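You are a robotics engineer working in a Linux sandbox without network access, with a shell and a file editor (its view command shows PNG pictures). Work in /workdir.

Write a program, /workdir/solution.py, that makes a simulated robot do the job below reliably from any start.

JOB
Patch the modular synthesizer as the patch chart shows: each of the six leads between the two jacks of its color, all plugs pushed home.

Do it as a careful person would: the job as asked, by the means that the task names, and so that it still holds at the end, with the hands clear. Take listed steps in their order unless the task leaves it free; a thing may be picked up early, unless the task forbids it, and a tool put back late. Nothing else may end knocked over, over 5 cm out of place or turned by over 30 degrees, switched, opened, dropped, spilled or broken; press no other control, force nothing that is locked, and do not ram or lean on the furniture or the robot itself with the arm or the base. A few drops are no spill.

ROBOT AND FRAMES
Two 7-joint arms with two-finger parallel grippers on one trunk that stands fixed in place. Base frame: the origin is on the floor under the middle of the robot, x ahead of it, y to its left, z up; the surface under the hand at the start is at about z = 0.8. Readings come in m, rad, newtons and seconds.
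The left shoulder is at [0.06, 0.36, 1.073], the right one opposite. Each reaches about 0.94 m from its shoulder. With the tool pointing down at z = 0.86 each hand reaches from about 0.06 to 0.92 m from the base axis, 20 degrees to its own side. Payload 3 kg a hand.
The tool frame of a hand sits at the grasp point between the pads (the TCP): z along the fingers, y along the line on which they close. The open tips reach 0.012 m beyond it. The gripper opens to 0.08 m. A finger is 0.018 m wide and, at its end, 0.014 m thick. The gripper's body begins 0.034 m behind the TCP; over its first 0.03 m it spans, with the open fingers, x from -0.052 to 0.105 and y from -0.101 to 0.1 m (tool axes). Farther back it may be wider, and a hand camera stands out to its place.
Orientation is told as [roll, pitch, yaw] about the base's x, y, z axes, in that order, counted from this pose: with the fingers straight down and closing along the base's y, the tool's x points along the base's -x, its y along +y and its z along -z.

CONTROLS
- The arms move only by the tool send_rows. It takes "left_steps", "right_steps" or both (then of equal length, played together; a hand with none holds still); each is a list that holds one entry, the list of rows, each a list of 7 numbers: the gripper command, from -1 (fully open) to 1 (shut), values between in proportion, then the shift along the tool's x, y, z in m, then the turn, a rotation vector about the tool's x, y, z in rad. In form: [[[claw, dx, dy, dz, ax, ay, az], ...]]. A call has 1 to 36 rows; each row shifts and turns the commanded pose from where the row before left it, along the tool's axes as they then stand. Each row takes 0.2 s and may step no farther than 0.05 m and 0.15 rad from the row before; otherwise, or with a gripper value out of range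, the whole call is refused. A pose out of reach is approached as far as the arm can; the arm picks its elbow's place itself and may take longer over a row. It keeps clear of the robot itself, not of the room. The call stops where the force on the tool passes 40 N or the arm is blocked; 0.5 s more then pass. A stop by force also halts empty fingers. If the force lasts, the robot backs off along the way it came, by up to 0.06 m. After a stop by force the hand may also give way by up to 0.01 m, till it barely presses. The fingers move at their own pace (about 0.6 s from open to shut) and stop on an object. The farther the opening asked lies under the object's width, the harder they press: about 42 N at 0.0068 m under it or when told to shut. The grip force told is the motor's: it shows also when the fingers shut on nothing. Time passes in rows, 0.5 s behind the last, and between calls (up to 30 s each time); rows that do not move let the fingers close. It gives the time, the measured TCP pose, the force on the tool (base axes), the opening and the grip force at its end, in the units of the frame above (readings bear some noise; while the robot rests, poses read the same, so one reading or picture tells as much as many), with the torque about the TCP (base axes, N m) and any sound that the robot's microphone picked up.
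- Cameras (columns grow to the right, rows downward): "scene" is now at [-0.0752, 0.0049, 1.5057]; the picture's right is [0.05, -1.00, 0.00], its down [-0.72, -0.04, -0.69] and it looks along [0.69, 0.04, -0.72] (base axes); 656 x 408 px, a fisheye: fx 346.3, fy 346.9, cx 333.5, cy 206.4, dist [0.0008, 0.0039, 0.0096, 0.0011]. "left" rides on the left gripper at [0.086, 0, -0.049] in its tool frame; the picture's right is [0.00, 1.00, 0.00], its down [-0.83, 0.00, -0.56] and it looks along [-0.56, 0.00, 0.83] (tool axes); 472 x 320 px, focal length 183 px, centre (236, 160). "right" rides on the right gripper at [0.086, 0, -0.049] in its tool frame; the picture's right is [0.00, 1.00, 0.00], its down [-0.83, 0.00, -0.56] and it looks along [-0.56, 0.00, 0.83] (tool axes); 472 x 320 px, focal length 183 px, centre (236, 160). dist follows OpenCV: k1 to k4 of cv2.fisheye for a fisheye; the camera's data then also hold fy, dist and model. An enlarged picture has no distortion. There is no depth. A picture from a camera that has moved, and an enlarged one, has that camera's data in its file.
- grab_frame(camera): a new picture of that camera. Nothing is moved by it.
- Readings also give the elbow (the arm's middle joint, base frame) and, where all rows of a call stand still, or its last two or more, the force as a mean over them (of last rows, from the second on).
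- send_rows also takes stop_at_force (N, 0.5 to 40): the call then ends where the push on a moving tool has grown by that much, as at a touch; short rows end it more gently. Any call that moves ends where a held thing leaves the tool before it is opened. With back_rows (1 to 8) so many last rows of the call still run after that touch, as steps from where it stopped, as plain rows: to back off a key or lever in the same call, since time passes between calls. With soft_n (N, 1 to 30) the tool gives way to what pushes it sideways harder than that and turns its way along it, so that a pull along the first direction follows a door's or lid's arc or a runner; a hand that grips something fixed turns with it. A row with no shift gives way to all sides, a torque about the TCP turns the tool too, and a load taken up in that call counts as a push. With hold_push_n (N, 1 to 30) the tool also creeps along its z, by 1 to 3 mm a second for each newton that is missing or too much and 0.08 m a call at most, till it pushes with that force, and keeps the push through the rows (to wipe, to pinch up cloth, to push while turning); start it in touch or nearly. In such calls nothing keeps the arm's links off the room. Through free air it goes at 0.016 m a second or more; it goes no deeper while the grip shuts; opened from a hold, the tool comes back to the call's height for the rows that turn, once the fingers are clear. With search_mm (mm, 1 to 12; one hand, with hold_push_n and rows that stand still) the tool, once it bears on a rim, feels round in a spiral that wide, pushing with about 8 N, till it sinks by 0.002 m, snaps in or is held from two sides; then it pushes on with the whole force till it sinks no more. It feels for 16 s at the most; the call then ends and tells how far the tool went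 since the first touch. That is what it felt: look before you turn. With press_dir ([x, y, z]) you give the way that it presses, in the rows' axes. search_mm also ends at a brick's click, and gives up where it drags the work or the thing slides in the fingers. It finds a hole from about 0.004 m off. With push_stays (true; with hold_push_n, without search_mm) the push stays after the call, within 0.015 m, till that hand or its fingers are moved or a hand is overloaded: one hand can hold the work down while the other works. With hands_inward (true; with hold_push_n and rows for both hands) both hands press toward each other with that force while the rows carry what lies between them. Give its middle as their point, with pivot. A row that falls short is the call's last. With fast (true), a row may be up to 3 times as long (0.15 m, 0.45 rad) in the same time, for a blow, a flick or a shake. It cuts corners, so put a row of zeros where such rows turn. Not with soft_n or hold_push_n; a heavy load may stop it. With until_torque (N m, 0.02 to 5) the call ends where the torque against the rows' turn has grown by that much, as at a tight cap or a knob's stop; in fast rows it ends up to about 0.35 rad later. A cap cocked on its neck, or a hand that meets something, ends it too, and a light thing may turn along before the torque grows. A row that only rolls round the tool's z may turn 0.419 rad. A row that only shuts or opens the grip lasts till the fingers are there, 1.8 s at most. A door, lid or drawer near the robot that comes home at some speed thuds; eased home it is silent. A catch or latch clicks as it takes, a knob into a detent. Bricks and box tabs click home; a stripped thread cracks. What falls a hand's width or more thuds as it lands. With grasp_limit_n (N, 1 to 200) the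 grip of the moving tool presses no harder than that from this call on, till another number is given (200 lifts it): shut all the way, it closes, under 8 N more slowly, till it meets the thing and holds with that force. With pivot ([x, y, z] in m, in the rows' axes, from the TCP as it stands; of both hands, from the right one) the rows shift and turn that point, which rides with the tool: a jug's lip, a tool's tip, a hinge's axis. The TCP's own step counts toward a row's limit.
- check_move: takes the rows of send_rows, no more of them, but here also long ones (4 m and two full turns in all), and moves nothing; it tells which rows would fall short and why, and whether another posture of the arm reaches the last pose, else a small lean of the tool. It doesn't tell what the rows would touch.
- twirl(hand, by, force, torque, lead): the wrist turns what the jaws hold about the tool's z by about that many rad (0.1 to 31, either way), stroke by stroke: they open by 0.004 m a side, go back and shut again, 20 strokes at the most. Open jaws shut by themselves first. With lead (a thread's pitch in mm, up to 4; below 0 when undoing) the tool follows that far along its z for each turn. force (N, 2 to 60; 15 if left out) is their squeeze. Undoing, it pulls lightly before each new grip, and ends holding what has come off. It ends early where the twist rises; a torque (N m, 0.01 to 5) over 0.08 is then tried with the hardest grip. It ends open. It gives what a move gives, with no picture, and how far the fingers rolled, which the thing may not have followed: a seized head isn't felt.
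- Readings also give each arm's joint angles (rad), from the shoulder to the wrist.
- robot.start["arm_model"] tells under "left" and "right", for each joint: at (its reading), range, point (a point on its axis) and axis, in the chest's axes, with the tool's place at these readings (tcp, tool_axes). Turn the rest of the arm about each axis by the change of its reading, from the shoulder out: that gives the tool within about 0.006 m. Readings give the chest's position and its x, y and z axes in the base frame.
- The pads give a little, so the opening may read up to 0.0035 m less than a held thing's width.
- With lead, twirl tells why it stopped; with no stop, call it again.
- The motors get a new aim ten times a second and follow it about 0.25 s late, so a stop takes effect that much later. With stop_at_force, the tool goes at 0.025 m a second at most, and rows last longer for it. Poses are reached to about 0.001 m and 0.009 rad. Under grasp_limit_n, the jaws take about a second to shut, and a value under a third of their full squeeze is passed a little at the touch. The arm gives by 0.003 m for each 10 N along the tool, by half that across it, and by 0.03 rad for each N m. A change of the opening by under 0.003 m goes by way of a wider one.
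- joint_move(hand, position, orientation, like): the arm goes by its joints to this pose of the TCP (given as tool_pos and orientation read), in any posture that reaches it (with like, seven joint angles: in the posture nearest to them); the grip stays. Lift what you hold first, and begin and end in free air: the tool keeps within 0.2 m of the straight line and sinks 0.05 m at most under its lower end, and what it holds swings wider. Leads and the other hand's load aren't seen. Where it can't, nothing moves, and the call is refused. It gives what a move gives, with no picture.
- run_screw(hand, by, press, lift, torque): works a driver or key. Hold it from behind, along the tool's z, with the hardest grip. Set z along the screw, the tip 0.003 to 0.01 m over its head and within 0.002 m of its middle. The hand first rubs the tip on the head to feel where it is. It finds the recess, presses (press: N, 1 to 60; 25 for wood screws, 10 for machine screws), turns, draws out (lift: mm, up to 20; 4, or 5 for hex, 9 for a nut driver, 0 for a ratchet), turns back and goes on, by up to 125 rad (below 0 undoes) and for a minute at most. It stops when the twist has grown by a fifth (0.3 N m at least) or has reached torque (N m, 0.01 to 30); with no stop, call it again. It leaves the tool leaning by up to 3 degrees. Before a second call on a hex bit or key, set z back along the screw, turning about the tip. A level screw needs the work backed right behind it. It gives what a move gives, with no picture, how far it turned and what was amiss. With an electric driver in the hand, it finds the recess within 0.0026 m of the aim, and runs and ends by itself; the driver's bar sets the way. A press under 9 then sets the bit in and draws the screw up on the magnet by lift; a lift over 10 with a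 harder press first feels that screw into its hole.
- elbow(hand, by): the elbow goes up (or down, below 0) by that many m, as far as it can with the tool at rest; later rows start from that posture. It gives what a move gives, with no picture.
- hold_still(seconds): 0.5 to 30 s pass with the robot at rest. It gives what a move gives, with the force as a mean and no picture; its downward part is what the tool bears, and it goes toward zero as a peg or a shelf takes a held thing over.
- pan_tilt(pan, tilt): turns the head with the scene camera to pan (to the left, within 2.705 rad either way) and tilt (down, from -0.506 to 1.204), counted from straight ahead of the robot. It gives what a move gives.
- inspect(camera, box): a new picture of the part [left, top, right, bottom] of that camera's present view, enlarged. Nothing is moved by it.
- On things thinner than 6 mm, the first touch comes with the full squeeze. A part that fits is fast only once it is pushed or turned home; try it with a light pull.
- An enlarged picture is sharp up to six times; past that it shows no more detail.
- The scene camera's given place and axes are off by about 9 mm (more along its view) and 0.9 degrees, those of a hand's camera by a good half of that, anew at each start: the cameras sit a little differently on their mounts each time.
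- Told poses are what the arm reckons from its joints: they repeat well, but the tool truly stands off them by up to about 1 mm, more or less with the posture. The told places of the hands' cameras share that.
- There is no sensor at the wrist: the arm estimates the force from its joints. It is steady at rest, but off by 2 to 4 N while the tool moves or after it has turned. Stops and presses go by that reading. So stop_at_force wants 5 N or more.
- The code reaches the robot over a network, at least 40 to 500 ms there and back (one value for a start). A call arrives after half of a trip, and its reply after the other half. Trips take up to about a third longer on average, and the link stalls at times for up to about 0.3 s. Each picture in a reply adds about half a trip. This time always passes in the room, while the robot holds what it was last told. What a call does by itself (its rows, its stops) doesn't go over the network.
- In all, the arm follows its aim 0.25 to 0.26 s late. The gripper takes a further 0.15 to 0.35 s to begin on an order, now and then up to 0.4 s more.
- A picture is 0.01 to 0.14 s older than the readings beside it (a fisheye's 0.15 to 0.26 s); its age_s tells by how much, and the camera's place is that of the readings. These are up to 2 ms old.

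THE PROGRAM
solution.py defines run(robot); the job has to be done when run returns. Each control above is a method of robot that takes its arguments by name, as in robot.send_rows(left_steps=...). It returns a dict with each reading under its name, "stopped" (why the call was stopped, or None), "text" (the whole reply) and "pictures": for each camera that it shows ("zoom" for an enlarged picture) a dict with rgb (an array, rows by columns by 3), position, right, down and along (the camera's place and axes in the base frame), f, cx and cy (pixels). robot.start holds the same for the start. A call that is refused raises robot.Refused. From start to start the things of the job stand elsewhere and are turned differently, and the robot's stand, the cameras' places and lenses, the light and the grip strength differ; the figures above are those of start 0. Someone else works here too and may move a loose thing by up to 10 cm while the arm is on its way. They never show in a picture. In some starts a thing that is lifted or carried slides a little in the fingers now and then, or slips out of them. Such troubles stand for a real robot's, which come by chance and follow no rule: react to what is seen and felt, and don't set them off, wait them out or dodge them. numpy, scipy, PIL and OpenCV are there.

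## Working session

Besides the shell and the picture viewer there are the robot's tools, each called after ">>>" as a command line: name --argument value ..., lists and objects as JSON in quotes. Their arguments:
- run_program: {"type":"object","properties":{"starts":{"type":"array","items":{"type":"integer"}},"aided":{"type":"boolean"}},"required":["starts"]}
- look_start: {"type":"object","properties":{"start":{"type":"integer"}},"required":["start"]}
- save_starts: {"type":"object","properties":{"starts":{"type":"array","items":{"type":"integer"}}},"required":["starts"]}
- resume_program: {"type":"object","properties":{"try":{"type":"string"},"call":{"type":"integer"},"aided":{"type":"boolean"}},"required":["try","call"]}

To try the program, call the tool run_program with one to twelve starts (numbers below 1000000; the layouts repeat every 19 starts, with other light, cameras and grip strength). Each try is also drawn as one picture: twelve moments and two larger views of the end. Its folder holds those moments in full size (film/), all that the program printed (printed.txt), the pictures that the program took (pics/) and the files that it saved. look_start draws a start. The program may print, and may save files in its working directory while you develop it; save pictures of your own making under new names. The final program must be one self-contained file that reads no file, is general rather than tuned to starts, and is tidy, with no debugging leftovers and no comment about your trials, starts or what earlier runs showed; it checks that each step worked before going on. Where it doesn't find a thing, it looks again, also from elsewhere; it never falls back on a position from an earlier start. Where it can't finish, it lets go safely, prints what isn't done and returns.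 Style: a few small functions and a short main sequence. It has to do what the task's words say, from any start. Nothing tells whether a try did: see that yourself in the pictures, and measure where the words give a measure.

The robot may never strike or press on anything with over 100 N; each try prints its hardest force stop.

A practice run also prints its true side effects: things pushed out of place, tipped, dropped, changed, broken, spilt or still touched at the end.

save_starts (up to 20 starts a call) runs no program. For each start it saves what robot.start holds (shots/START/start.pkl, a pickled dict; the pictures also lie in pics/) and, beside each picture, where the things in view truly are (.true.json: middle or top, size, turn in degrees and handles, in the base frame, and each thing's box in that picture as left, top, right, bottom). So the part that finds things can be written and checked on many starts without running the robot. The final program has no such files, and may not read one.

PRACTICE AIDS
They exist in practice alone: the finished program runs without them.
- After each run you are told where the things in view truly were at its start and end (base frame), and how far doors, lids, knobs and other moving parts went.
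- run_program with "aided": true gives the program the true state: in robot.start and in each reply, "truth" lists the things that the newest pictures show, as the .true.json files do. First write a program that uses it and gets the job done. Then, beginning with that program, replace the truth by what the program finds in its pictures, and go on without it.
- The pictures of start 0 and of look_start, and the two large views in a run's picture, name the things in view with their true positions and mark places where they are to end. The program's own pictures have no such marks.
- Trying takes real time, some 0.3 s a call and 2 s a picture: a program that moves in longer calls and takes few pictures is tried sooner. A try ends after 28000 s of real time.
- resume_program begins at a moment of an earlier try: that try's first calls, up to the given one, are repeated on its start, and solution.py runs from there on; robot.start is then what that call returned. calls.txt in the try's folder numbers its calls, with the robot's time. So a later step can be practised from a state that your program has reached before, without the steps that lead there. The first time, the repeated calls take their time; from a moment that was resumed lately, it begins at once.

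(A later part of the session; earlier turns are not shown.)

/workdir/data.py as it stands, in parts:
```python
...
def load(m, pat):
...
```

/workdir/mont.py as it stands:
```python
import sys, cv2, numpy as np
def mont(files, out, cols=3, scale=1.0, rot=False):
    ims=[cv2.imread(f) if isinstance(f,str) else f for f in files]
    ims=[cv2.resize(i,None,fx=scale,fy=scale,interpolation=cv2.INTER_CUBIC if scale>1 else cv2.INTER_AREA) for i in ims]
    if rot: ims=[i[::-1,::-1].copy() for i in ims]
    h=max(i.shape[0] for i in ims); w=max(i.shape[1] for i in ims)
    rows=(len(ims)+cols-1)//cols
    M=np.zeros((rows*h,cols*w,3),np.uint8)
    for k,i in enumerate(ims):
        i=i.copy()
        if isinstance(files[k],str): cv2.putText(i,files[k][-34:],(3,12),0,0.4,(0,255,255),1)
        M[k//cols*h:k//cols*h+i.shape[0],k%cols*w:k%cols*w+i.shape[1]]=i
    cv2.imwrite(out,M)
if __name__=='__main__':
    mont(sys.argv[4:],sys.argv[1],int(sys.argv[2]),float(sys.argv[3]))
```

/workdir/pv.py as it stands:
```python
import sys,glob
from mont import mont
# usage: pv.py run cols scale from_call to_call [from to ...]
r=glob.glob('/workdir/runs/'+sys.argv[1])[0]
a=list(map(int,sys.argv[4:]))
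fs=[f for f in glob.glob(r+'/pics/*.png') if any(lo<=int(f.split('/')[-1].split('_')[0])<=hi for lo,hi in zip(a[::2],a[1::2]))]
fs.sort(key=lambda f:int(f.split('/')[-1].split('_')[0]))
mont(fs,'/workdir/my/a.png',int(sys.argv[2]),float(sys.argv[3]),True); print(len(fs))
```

View /workdir/my/a.png

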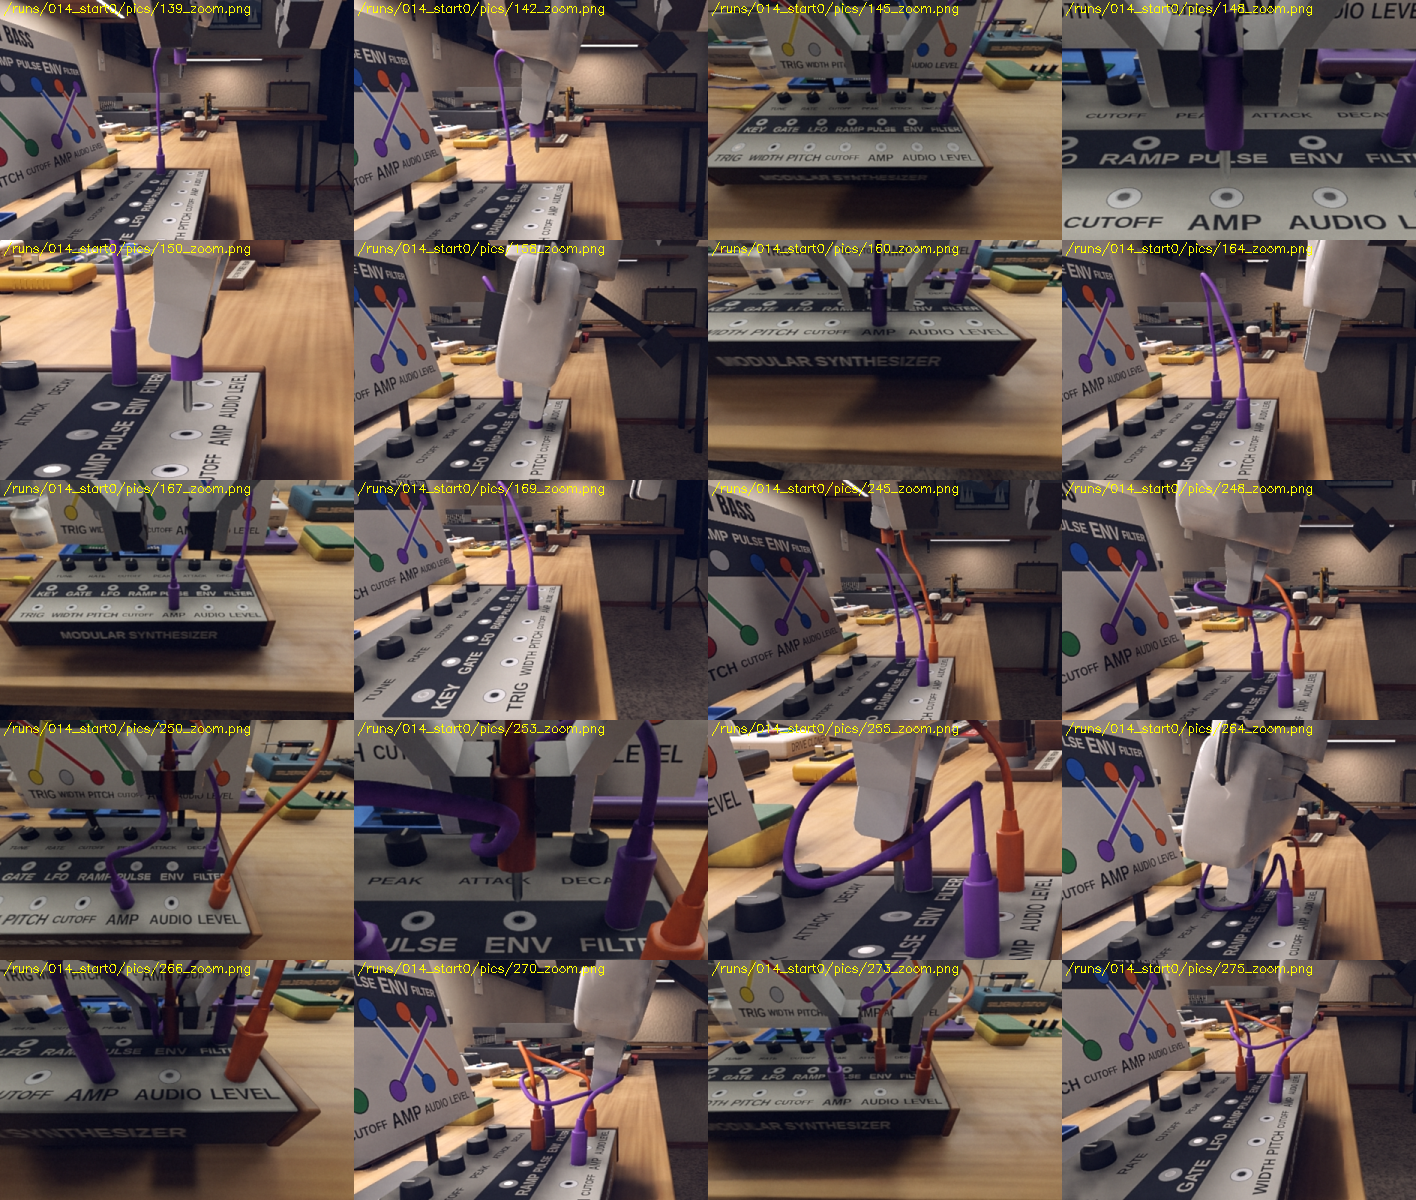

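```bash
cd /workdir && cat my/wb.py my/fit1.py my/over.py; python - <<'E'
import pickle, numpy as np, json, glob
np.set_printoptions(precision=4, suppress=True, linewidth=200)
s = pickle.load(open('shots/0/start.pkl','rb'))
m = s['arm_model']['left']
print(m.keys() if isinstance(m, dict) else type(m))
print(m)
print([k for k in s.keys()])
E
grep -h "SHORT" runs/01[34]*/printed.txt | grep " l \[" | cut -c1-200 | head -20
```

```text
import sys,time; sys.path.insert(0,'/workdir')
from data import *
m=build('a_base','b_panel','b_plug')
def hsv(c): return cv2.cvtColor(np.float32(c)[None,None],cv2.COLOR_RGB2HSV)[0,0]
for r in sorted(glob.glob('/workdir/runs/00[78]*')):
    out=[]
    for f in ('r_0','l_1'):
        try: d=pickle.load(open(r+'/'+f+'.pkl','rb'))
        except: 
            if f!='r_0': continue
            d=pickle.load(open(r+'/r_over.pkl','rb'))
        v=m.View(list(d['pictures'].values())[0],np.zeros(6))
        import io,contextlib
        with contextlib.redirect_stdout(io.StringIO()): p=m.find_panel(v,m.Frame([0.65,-0.25,0.84],np.eye(3)),0.2,np.radians(np.arange(-8,9,2)))
        g=np.median(v.sample(v.rgb,p.out(m.grid(0.01,0.12,0.002)-m.X*0.015)).reshape(-1,3),0)
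        w=np.median(v.sample(v.rgb,p.out(m.grid(0.03,0.02,0.002)+[0,0.18,-0.04])).reshape(-1,3),0)
        out.append('grey %s %.2f wood %s -> %s'%(g/g.mean(),g.mean(),hsv(w),hsv(w/g*g.mean())))
    print(r[14:],*out)
import sys,time; sys.path.insert(0,'/workdir')
from data import *
from mont import mont
m=build('a_base','b_panel','b_plug')
rng=np.random.default_rng(1)
SP={'table':[0.0003,0.005,0.005,0.003,0.1],'hang0':[0.015,0.015,0.015,0.06,0.06],'hang1':[0.003,0.003,0.003,0.05,0.05],'offer':[0.003,0.002,0.004,0.06,0.03],'seated':[0.001,0.001,0.002,0.02,0.02]}
ims=[]
for stage in sys.argv[1:]:
    E=[];S=[];t0=time.time();A=[]
    for d in load(m,'01[34]*/*_%s.pkl'%stage):
        c=np.array(d['truth']['centre']); g=d['guess']
        if np.linalg.norm(c-g.p)>0.02: continue
        sp=np.array(SP.get(stage,[0.004,0.001,0.004,0.08,0.02]))
        g2=g.shifted(g.R@(rng.normal(size=3)*sp[:3]*0.7))
        p,s=m.fit_plug(d['views'],d['colour'],g2,sp,m.REAR_OUTLINE if stage=='offer' else m.WHOLE_OUTLINE)
        e=(p.p-c)@g.R*1000; E.append(e); S.append(s); tl=np.degrees(np.arccos(-p.z[2])); A.append(tl-d['truth']['tilt'])
        if np.linalg.norm(e[:2])>2.2 or abs(e[2])>3 or s.sum()<0.25*len(s) or abs(A[-1])>3:
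            print('  ',d['file'],e,s,tl.round(1),d['truth']['tilt']); ims+=[draw(m,v,p,d['file'].replace('/','\n')) for v in d['views']]
    E=np.array(E); print(stage,len(E),'mean',E.mean(0),'std',E.std(0),'tilt',np.mean(A).round(1),np.std(A).round(1),'score',np.percentile(S,[0,20,50],axis=0).T.ravel(),'t',round((time.time()-t0)/len(E),2))
if ims: mont(ims[:48],'/workdir/my/a.png',12)
import sys,time; sys.path.insert(0,'/workdir')
from data import *
from mont import mont
m=build('a_base','b_panel','b_plug')
D=load(m,'013*/*orange_over.pkl')
for f in sorted(glob.glob('/workdir/runs/00[78]*/l_over2.pkl')):
    d=pickle.load(open(f,'rb')); D.append(dict(file=f[14:],view=m.View(d['pictures']['zoom'],np.zeros(6)),truth=d.get('truth',[])))
for d in D:
    print(d['file'],end=' '); t0=time.time()
    for c in m.COLORS:
        P=m.lying_plugs(d['view'],c,m.Frame([0.68,0.1,0.806],np.eye(3)),0.3)
        T=np.array([t['centre'] for t in d['truth'] if t['name']==c+' plug']).reshape(-1,3)
        print(c[0],*['%.2f(%s,%d)'%(p.score,'%d'%(np.linalg.norm(T-p.p,axis=1).min()*1000) if len(T) else '%.2f'%p.p[0],round(np.degrees(np.arctan2(p.z[1],p.z[0])))) for p in P],'%.2f'%m.lying_plugs.next,end=' | ')
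    print()
print(time.time()-t0)
mont([d['view'].picture['rgb'][...,::-1] for d in D[:8]]+[d['view'].picture['rgb'][...,::-1] for d in load(m,'013*/*chart.pkl')],'/workdir/my/a.png',4,1,True)
dict_keys(['at', 'range', 'point', 'axis', 'slides', 'tcp', 'tool_axes'])
{'at': [0.04468, -0.17628, 0.06423, 2.22146, 0.01292, 1.09607, 0.10071], 'range': [[-2.86234, 2.86234], [-1.72788, 1.72788], [-2.86234, 2.86234], [0.10472, 3.03687], [-2.86234, 2.86234], [-0.57596, 3.12414], [-3.64774, 2.07694]], 'point': [[0.06, 0.36, 0.0], [0.06, 0.36, 0.0], [0.0046, 0.3625, 0.3111], [0.0854, 0.3536, 0.3255], [0.4625, 0.3138, 0.2234], [0.4625, 0.3138, 0.2234], [0.5501, 0.3048, 0.1164]], 'axis': [[0.0, 0.0, -1.0], [0.0447, 0.999, 0.0], [0.1752, -0.0078, -0.9845], [0.1078, 0.9941, 0.0113], [-0.8848, 0.0907, 0.4571], [0.1019, 0.9948, -0.0002], [0.0, 0.0002, 1.0]], 'slides': [False, False, False, False, False, False, False], 'tcp': [0.5501, 0.3048, 0.0164], 'tool_axes': [[-1.0, 0.0014, 0.0], [0.0014, 1.0, -0.0002], [0.0, -0.0002, -1.0]]}
['stopped', 'text', 't', 'left_tool_pos', 'left_orientation', 'left_ft_force', 'left_moment', 'left_finger_gap', 'left_finger_force', 'left_joint angles', 'left_elbow', 'right_tool_pos', 'right_orientation', 'right_ft_force', 'right_moment', 'right_finger_gap', 'right_finger_force', 'right_joint angles', 'right_elbow', 'chest position', 'chest axes', 'head pan, tilt', 'pictures', 'arm_model']
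   SHORT by [-0.0597 -0.0581 -0.0044] 153.0 l [ 0.5397 -0.0911  0.9394] F [-2.2, 1.5, 1.3] gap 0.0106 36.2 q [0.2, 0.4, 0.4, 2.0, 1.1, 0.6, -1.9] el [0.25, 0.28, 1.33]
   SHORT by [-0.0022 -0.0033 -0.002 ] 270.7 l [ 0.4856 -0.1091  0.937 ] F [-2.5, 2.2, 2.3] gap 0.0106 35.9 q [-0.0, 0.5, 0.7, 2.1, 1.5, 0.8, -2.0] el [0.28, 0.31, 1.31]
   SHORT by [-0.0444 -0.2192 -0.1636] 119.3 l [ 0.6797 -0.0805  1.1063] F [-3.9, 0.8, -0.5] gap 0.0107 29.0 q [-0.1, 0.6, 0.7, 1.5, 0.4, 0.7, -1.3] el [0.28, 0.32, 1.31]
   SHORT by [0.0006 0.0013 0.001 ] 251.3 l [0.7615 0.1517 0.8118] F [-2.7, 0.6, -2.2] gap 0.0179 0.1 q [0.1, 0.9, 0.2, 1.4, -0.3, 0.9, -1.2] el [0.36, 0.31, 1.2]
   SHORT by [-0.0615 -0.1432  0.034 ] 257.1 l [0.7611 0.0418 1.0957] F [-2.0, 0.3, -2.3] gap 0.0109 29.0 q [0.4, 1.0, 0.2, 0.5, -0.2, 1.7, -1.1] el [0.34, 0.23, 1.18]
   SHORT by [-0.0969 -0.1611  0.1339] 676.2 l [0.7965 0.0597 0.9958] F [-0.7, -0.5, -4.6] gap 0.0107 29.2 q [0.3, 1.1, 0.3, 0.5, -0.3, 1.5, -1.2] el [0.36, 0.24, 1.14]
   SHORT by [ 0.001  -0.0004  0.0005] 87.6 l [0.659  0.3274 0.8123] F [-2.3, -1.4, 2.1] gap 0.0176 0.0 q [-0.1, 0.6, 0.1, 2.0, -0.1, 0.6, -1.4] el [0.3, 0.37, 1.3]
   SHORT by [-0.0624 -0.0658 -0.0042] 143.7 l [ 0.54   -0.1105  0.9391] F [0.6, 1.9, 0.7] gap 0.0106 36.0 q [0.1, 0.5, 0.6, 1.9, 1.1, 0.6, -1.9] el [0.27, 0.29, 1.31]
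   SHORT by [-0.0627 -0.1239  0.0324] 85.9 l [0.7619 0.0424 1.0971] F [-2.3, 1.0, -3.2] gap 0.0109 29.1 q [0.4, 1.0, 0.2, 0.5, -0.2, 1.7, -1.1] el [0.34, 0.23, 1.18]
   SHORT by [-0.097  -0.1397  0.1285] 455.9 l [0.7962 0.0582 1.001 ] F [-1.0, 0.7, -1.7] gap 0.0109 28.8 q [0.3, 1.1, 0.2, 0.5, -0.2, 1.5, -1.2] el [0.36, 0.24, 1.14]
```

```bash
cd /workdir && python - <<'E'
import json, glob, numpy as np
np.set_printoptions(precision=3, suppress=True, linewidth=200)
for d in sorted(glob.glob('shots/*'), key=lambda d:int(d.split('/')[1])):
    T = json.load(open(glob.glob(d+'/pics/*scene.true.json')[0]))
    T = T if isinstance(T, list) else T.get('things', T)
    P = np.array([t['centre'] for t in T if t['name'].endswith(' plug')])
    Ls = np.array([t['centre'] for t in T if t['name'].endswith(' lead')])
    print(d, len(T), 'leads x', Ls[:,0].min(), Ls[:,0].max(), 'y', Ls[:,1].min(), Ls[:,1].max(), 'plug y', P[:,1].min(), P[:,1].max())
E
grep -h "^panel \[" runs/*/printed.txt | cut -c1-70; grep -l "^panel \[" runs/*/printed.txt; cat syn.py | head -50
```

```text
shots/0 16 leads x 0.599 0.817 y 0.122 0.161 plug y -0.018 0.275
shots/1 16 leads x 0.56 0.738 y 0.115 0.156 plug y -0.025 0.295
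shots/2 16 leads x 0.555 0.752 y 0.16 0.22 plug y 0.02 0.325
shots/3 16 leads x 0.586 0.794 y 0.029 0.062 plug y -0.111 0.202
shots/4 16 leads x 0.546 0.771 y 0.037 0.115 plug y -0.102 0.219
shots/5 16 leads x 0.535 0.752 y 0.053 0.07 plug y -0.087 0.21
shots/6 16 leads x 0.635 0.86 y -0.05 0.004 plug y -0.189 0.144
shots/7 16 leads x 0.594 0.796 y 0.014 0.049 plug y -0.125 0.187
shots/8 16 leads x 0.562 0.778 y 0.075 0.111 plug y -0.064 0.249
shots/9 16 leads x 0.59 0.787 y 0.002 0.055 plug y -0.137 0.194
shots/10 16 leads x 0.608 0.782 y 0.112 0.164 plug y -0.023 0.303
shots/11 16 leads x 0.599 0.803 y -0.006 0.065 plug y -0.146 0.183
shots/12 16 leads x 0.546 0.743 y 0.115 0.161 plug y -0.025 0.3
shots/13 16 leads x 0.537 0.739 y 0.001 0.05 plug y -0.139 0.189
shots/14 16 leads x 0.64 0.846 y 0.016 0.058 plug y -0.124 0.182
shots/15 16 leads x 0.546 0.763 y 0.07 0.117 plug y -0.069 0.256
shots/16 16 leads x 0.658 0.836 y -0.013 0.064 plug y -0.153 0.204
shots/17 16 leads x 0.653 0.837 y -0.049 0.015 plug y -0.189 0.155
shots/18 16 leads x 0.596 0.818 y 0.124 0.158 plug y -0.015 0.298
panel [ 0.6456 -0.2079  0.8415] 0.022061476732036192 mounts [ 3.984  -
panel [ 0.5811 -0.1671  0.8405] -0.091552965134557 mounts [ -0.1602   
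panel [ 0.6915 -0.392   0.8397] 0.040938644418618234 mounts [  2.8499 
panel [ 0.6456 -0.2078  0.8415] 0.020844898720086633 mounts [ 4.2238 -
panel [ 0.5811 -0.1672  0.8405] -0.09124776186191849 mounts [ -0.0752 
panel [ 0.6916 -0.3921  0.8395] 0.039952019235947114 mounts [ 2.6444  
runs/013_start0/printed.txt
runs/013_start2/printed.txt
runs/013_start6/printed.txt
runs/014_start0/printed.txt
runs/014_start2/printed.txt
runs/014_start6/printed.txt
JACKS = np.array([[u, 0.037 * (3 - k), 0.0] for u in (0.02, -0.02) for k in range(7)])
KNOBS = np.array([[0.069, 0.042 * (2.5 - k), 0.0] for k in range(6)])
def panel_print(P):
    u, v = P[..., 0], P[..., 1]
    img = np.where((u > -0.001) & (u < 0.032) & (abs(v) < 0.128), 0.2, 0.8)
    jack = np.linalg.norm(P[..., None, :2] - JACKS[:, :2], axis=-1).min(-1)
    knob = np.linalg.norm(P[..., None, :2] - KNOBS[:, :2], axis=-1).min(-1)
    img[jack < 0.006] = 0.9
    img[(jack < 0.0021) | (knob < 0.009)] = 0.15
    return img.astype(np.float32)
def contrast(img, fine, coarse):
    g = np.log(img + 0.05)
    return cv2.GaussianBlur(g, (0, 0), fine) - cv2.GaussianBlur(g, (0, 0), coarse)
def gray(view): return view.rgb.astype(np.float32).mean(2) / 255
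def find_panel(view, centre, reach, yaws, step=0.002):
    tp = grid(np.zeros(3), 0, 0.09, 0.13, step / 4)
    t = cv2.GaussianBlur(panel_print(tp), (0, 0), 2)[::4, ::4]
    t = contrast(t, 0.7, 0.012 / step)[:round(0.132 / step)]
    best = (-1, None, None)
    for yaw in yaws:
        P = grid(centre, yaw, 0.09 + reach[0], 0.13 + reach[1], step)
        m = cv2.matchTemplate(contrast(view.sample(P, gray(view)), 0.7, 0.012 / step), t, cv2.TM_CCOEFF_NORMED)
        i, j = np.unravel_index(m.argmax(), m.shape)
        if m[i, j] > best[0]: best = (m[i, j], P[i + round(0.09 / step), j + round(0.13 / step)], yaw)
    return best
def peak(m):
    i, j = np.unravel_index(m[1:-1, 1:-1].argmax(), (m.shape[0] - 2, m.shape[1] - 2)); i += 1; j += 1
    sub = lambda a, b, c: np.clip((a - c) / (2 * min(a - 2 * b + c, -1e-9)), -1, 1)
    return m[i, j], np.array([i + sub(*m[i - 1:i + 2, j]), j + sub(*m[i, j - 1:j + 2])])
def find_jacks(view, centre, yaw, reach=0.006, step=0.0003):
    out = {}
    g = gray(view)
    for k, jack in enumerate(JACKS):
        t = cv2.GaussianBlur(panel_print(grid(jack, 0, 0.0075, 0.0075, step)), (0, 0), 1.5)
        c = centre + rz(yaw) @ jack
        m = cv2.matchTemplate(view.sample(grid(c, yaw, 0.0075 + reach, 0.0075 + reach, step), g), t, cv2.TM_CCOEFF_NORMED)
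        s, ij = peak(m)
        off = ((np.array(m.shape) - 1) / 2 - ij) * step
        if s > 0.6: out[k] = (view.project(c + rz(yaw) @ [*off, 0]), s)
    return out
```

```bash
cd /workdir && grep -h -B2 -A2 "SHORT by \[0.0006 0.0013\|SHORT by \[ 0.001  -0.0004  0.0005" runs/01[34]*/printed.txt | cut -c1-260; grep -h "^picked" runs/01[34]*/printed.txt | cut -c1-100; grep -h "held truth\|before truth\|offer truth\|hang0 truth" runs/014*/printed.txt | sort | cut -c1-100
```

```text
    table truth-guess [0. 0. 0.] tilt 90
   #174 send_rows ['stops so far: 1, the hardest at 40 N', 'stopped in row 6 (left hand): the force on the tool passed its limit at 40 N (the readings are from after the stop); the commanded pose is now the measured one']
   SHORT by [0.0006 0.0013 0.001 ] 251.3 l [0.7615 0.1517 0.8118] F [-2.7, 0.6, -2.2] gap 0.0179 0.1 q [0.1, 0.9, 0.2, 1.4, -0.3, 0.9, -1.2] el [0.36, 0.31, 1.2]
   #175 send_rows ['stops so far: 1, the hardest at 40 N']
picked 252.4 l [0.7615 0.1518 0.8118] F [-2.6, 1.2, -2.4] gap 0.0109 29.1 q [0.1, 0.9, 0.2, 1.4, -0.3, 0.9, -1.2] el [0.36, 0.31, 1.2]
--
    table truth-guess [0. 0. 0.] tilt 90
   #56 send_rows ['stopped in row 6 (left hand): the force on the tool passed its limit at 40 N (the readings are from after the stop); the commanded pose is now the mea']
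   SHORT by [ 0.001  -0.0004  0.0005] 87.6 l [0.659  0.3274 0.8123] F [-2.3, -1.4, 2.1] gap 0.0176 0.0 q [-0.1, 0.6, 0.1, 2.0, -0.1, 0.6, -1.4] el [0.3, 0.37, 1.3]
picked 88.9 l [0.659  0.3274 0.8122] F [-2.5, -0.1, 2.2] gap 0.0106 36.4 q [-0.1, 0.6, 0.1, 2.0, -0.1, 0.6, -1.4] el [0.3, 0.37, 1.3]
station 94.6 l [0.6307 0.1395 1.13  ] F [-3.2, 1.8, 1.4] gap 0.0106 35.9 q [-0.2, 0.1, 0.3, 1.9, 0.8, 1.2, -1.8] el [0.18, 0.35, 1.38]
picked 82.6 l [0.6164 0.2844 0.8128] F [-0.2, 0.7, -0.1] gap 0.0108 41.5 q [-0.1, 0.5, 0.2, 2.2, -0.
picked 209.1 l [0.7049 0.2716 0.8128] F [0.2, -0.8, -0.7] gap 0.0105 42.4 q [-0.2, 0.7, 0.3, 1.8, -0
picked 319.6 l [0.5851 0.2827 0.8125] F [1.1, -0.4, -0.1] gap 0.0105 42.0 q [-0.3, 0.4, 0.4, 2.3, -0
picked 427.8 l [0.6477 0.2726 0.813 ] F [1.7, -0.1, -0.4] gap 0.0108 41.7 q [-0.3, 0.6, 0.4, 2.0, -0
picked 539.8 l [0.752  0.2788 0.8129] F [0.8, -0.2, -0.1] gap 0.0105 42.4 q [-0.4, 0.9, 0.6, 1.6, -0
picked 87.5 l [0.5871 0.3278 0.8123] F [-1.0, -0.3, 2.8] gap 0.0106 36.3 q [-0.0, 0.4, 0.1, 2.3, -0.
picked 224.8 l [0.661  0.3295 0.8126] F [-4.3, -0.4, 10.2] gap 0.0106 35.7 q [-0.1, 0.6, 0.2, 2.0, -
picked 338.3 l [0.5471 0.3358 0.8126] F [-3.3, -0.5, 6.4] gap 0.0108 35.9 q [-0.1, 0.3, 0.2, 2.4, -0
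picked 454.3 l [0.6237 0.3363 0.8125] F [-3.2, -0.3, 4.9] gap 0.0106 36.2 q [-0.2, 0.5, 0.2, 2.1, -0
picked 570.5 l [0.6933 0.3093 0.8124] F [-3.8, -0.8, 7.3] gap 0.0106 36.1 q [-0.2, 0.7, 0.3, 1.9, -0
picked 82.8 l [0.6918 0.1056 0.8125] F [-1.6, 1.6, -0.4] gap 0.0109 28.6 q [0.1, 0.8, 0.3, 1.7, -0.3
picked 252.4 l [0.7615 0.1518 0.8118] F [-2.6, 1.2, -2.4] gap 0.0109 29.1 q [0.1, 0.9, 0.2, 1.4, -0.
picked 394.7 l [0.6342 0.0998 0.8138] F [-3.3, 0.8, -2.0] gap 0.0107 29.2 q [0.3, 0.6, 0.1, 1.9, -0.
picked 532.3 l [0.7207 0.112  0.8124] F [-3.4, 0.2, -2.3] gap 0.0109 28.1 q [0.2, 0.8, 0.2, 1.5, -0.
picked 674.0 l [0.7979 0.1214 0.814 ] F [-2.1, 0.6, -2.8] gap 0.0107 29.1 q [0.1, 1.1, 0.3, 1.0, -0.
picked 82.8 l [0.705  0.2699 0.8125] F [0.0, 0.9, -0.3] gap 0.0105 41.7 q [-0.1, 0.7, 0.3, 1.8, -0.3
picked 204.5 l [0.6174 0.2845 0.8147] F [0.8, -0.3, 2.8] gap 0.0105 42.4 q [-0.4, 0.5, 0.5, 2.1, -0.
picked 325.9 l [0.587  0.2846 0.8144] F [0.3, -0.7, 1.7] gap 0.0105 42.6 q [-0.4, 0.5, 0.5, 2.2, -0.
picked 439.9 l [0.7565 0.28   0.816 ] F [0.5, -1.5, -0.5] gap 0.0105 42.3 q [-0.4, 1.0, 0.7, 1.5, -0
picked 592.8 l [0.6526 0.2756 0.815 ] F [0.3, -1.0, 1.3] gap 0.0105 41.6 q [-0.7, 0.8, 0.8, 2.0, -0.
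picked 88.9 l [0.659  0.3274 0.8122] F [-2.5, -0.1, 2.2] gap 0.0106 36.4 q [-0.1, 0.6, 0.1, 2.0, -0.
picked 82.8 l [0.7627 0.1535 0.8122] F [-2.2, 1.1, -0.1] gap 0.0109 29.5 q [0.1, 0.9, 0.2, 1.4, -0.2
picked 204.6 l [0.6912 0.1062 0.8117] F [0.5, 1.1, 1.0] gap 0.0109 28.8 q [0.2, 0.8, 0.2, 1.7, -0.2,
picked 318.7 l [0.6343 0.0995 0.812 ] F [-0.4, 0.2, 3.3] gap 0.0109 28.8 q [0.2, 0.6, 0.2, 1.9, -0.2
picked 452.5 l [0.7977 0.1222 0.8118] F [0.5, 1.7, 3.9] gap 0.0109 29.1 q [0.2, 1.1, 0.2, 1.1, -0.2,
    before truth-guess [ 0.0612 -2.7023 -0.2924] tilt 4
    before truth-guess [-0.2371  0.0675 -0.5545] tilt 3
    before truth-guess [-0.2969 -0.4653 -0.1   ] tilt 3
    before truth-guess [-0.3065  0.5771  0.9157] tilt 3
    before truth-guess [-0.3937  0.5854  0.0077] tilt 3
    before truth-guess [-1.0977  0.1881  0.7998] tilt 3
    before truth-guess [-1.19   -0.293   0.3975] tilt 3
    before truth-guess [0.0086 0.956  0.0129] tilt 3
    before truth-guess [0.9869 0.1362 0.4865] tilt 3
    hang0 truth-guess [  89.2056   23.511  -113.4817] tilt 50
    hang0 truth-guess [ 0.2056 -0.489   4.5183] tilt 3
    hang0 truth-guess [ 0.958  -4.5792  9.5457] tilt 3
    hang0 truth-guess [ 61.2056 109.511  -68.4817] tilt 4
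    hang0 truth-guess [ 9.902  -2.0444  4.5458] tilt 3
    hang0 truth-guess [-1.042  -0.5792  6.5457] tilt 2
    hang0 truth-guess [-1.042  -1.5792  4.5457] tilt 2
    hang0 truth-guess [-2.7944  1.511   4.5183] tilt 2
    hang0 truth-guess [2.958  1.4208 4.5457] tilt 4
    hang0 truth-guess [7.958  0.4208 5.5457] tilt 3
    held truth-guess [ 25.179  -46.3638 -12.0826] tilt 71
    held truth-guess [ 3.0871  0.5842 -1.7065] tilt 3
    held truth-guess [ 3.186  -0.1676 -0.7065] tilt 3
    held truth-guess [ 3.1989  0.9123 -2.0024] tilt 3
    held truth-guess [ 3.5275  0.2766 -1.0906] tilt 3
    held truth-guess [ 3.8987 -1.9713 -1.0066] tilt 4
    held truth-guess [ 4.6597 -0.1952 -3.3185] tilt 3
    held truth-guess [ 4.8151 -0.1585 -1.9947] tilt 3
    held truth-guess [ 5.1867  0.0053 -2.5064] tilt 3
    held truth-guess [4.7043 0.0241 0.5016] tilt 3
    offer truth-guess [ 0.7397 -0.5713 -0.264 ] tilt 32
    offer truth-guess [ 0.9121 -0.3865  2.3104] tilt 29
    offer truth-guess [ 0.9936 -0.4799  1.8303] tilt 31
    offer truth-guess [ 1.3742 -0.1969  1.1104] tilt 31
    offer truth-guess [ 1.8753 -2.8412  1.4292] tilt 30
    offer truth-guess [ 2.3908 -0.5568  1.9385] tilt 30
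    offer truth-guess [ 2.441  -2.3696  3.6945] tilt 30
    offer truth-guess [1.4375 1.7853 0.7617] tilt 31
```

```bash
cd /workdir && python pv.py 014_start0 4 0.75 61 136
```

```text
19
```

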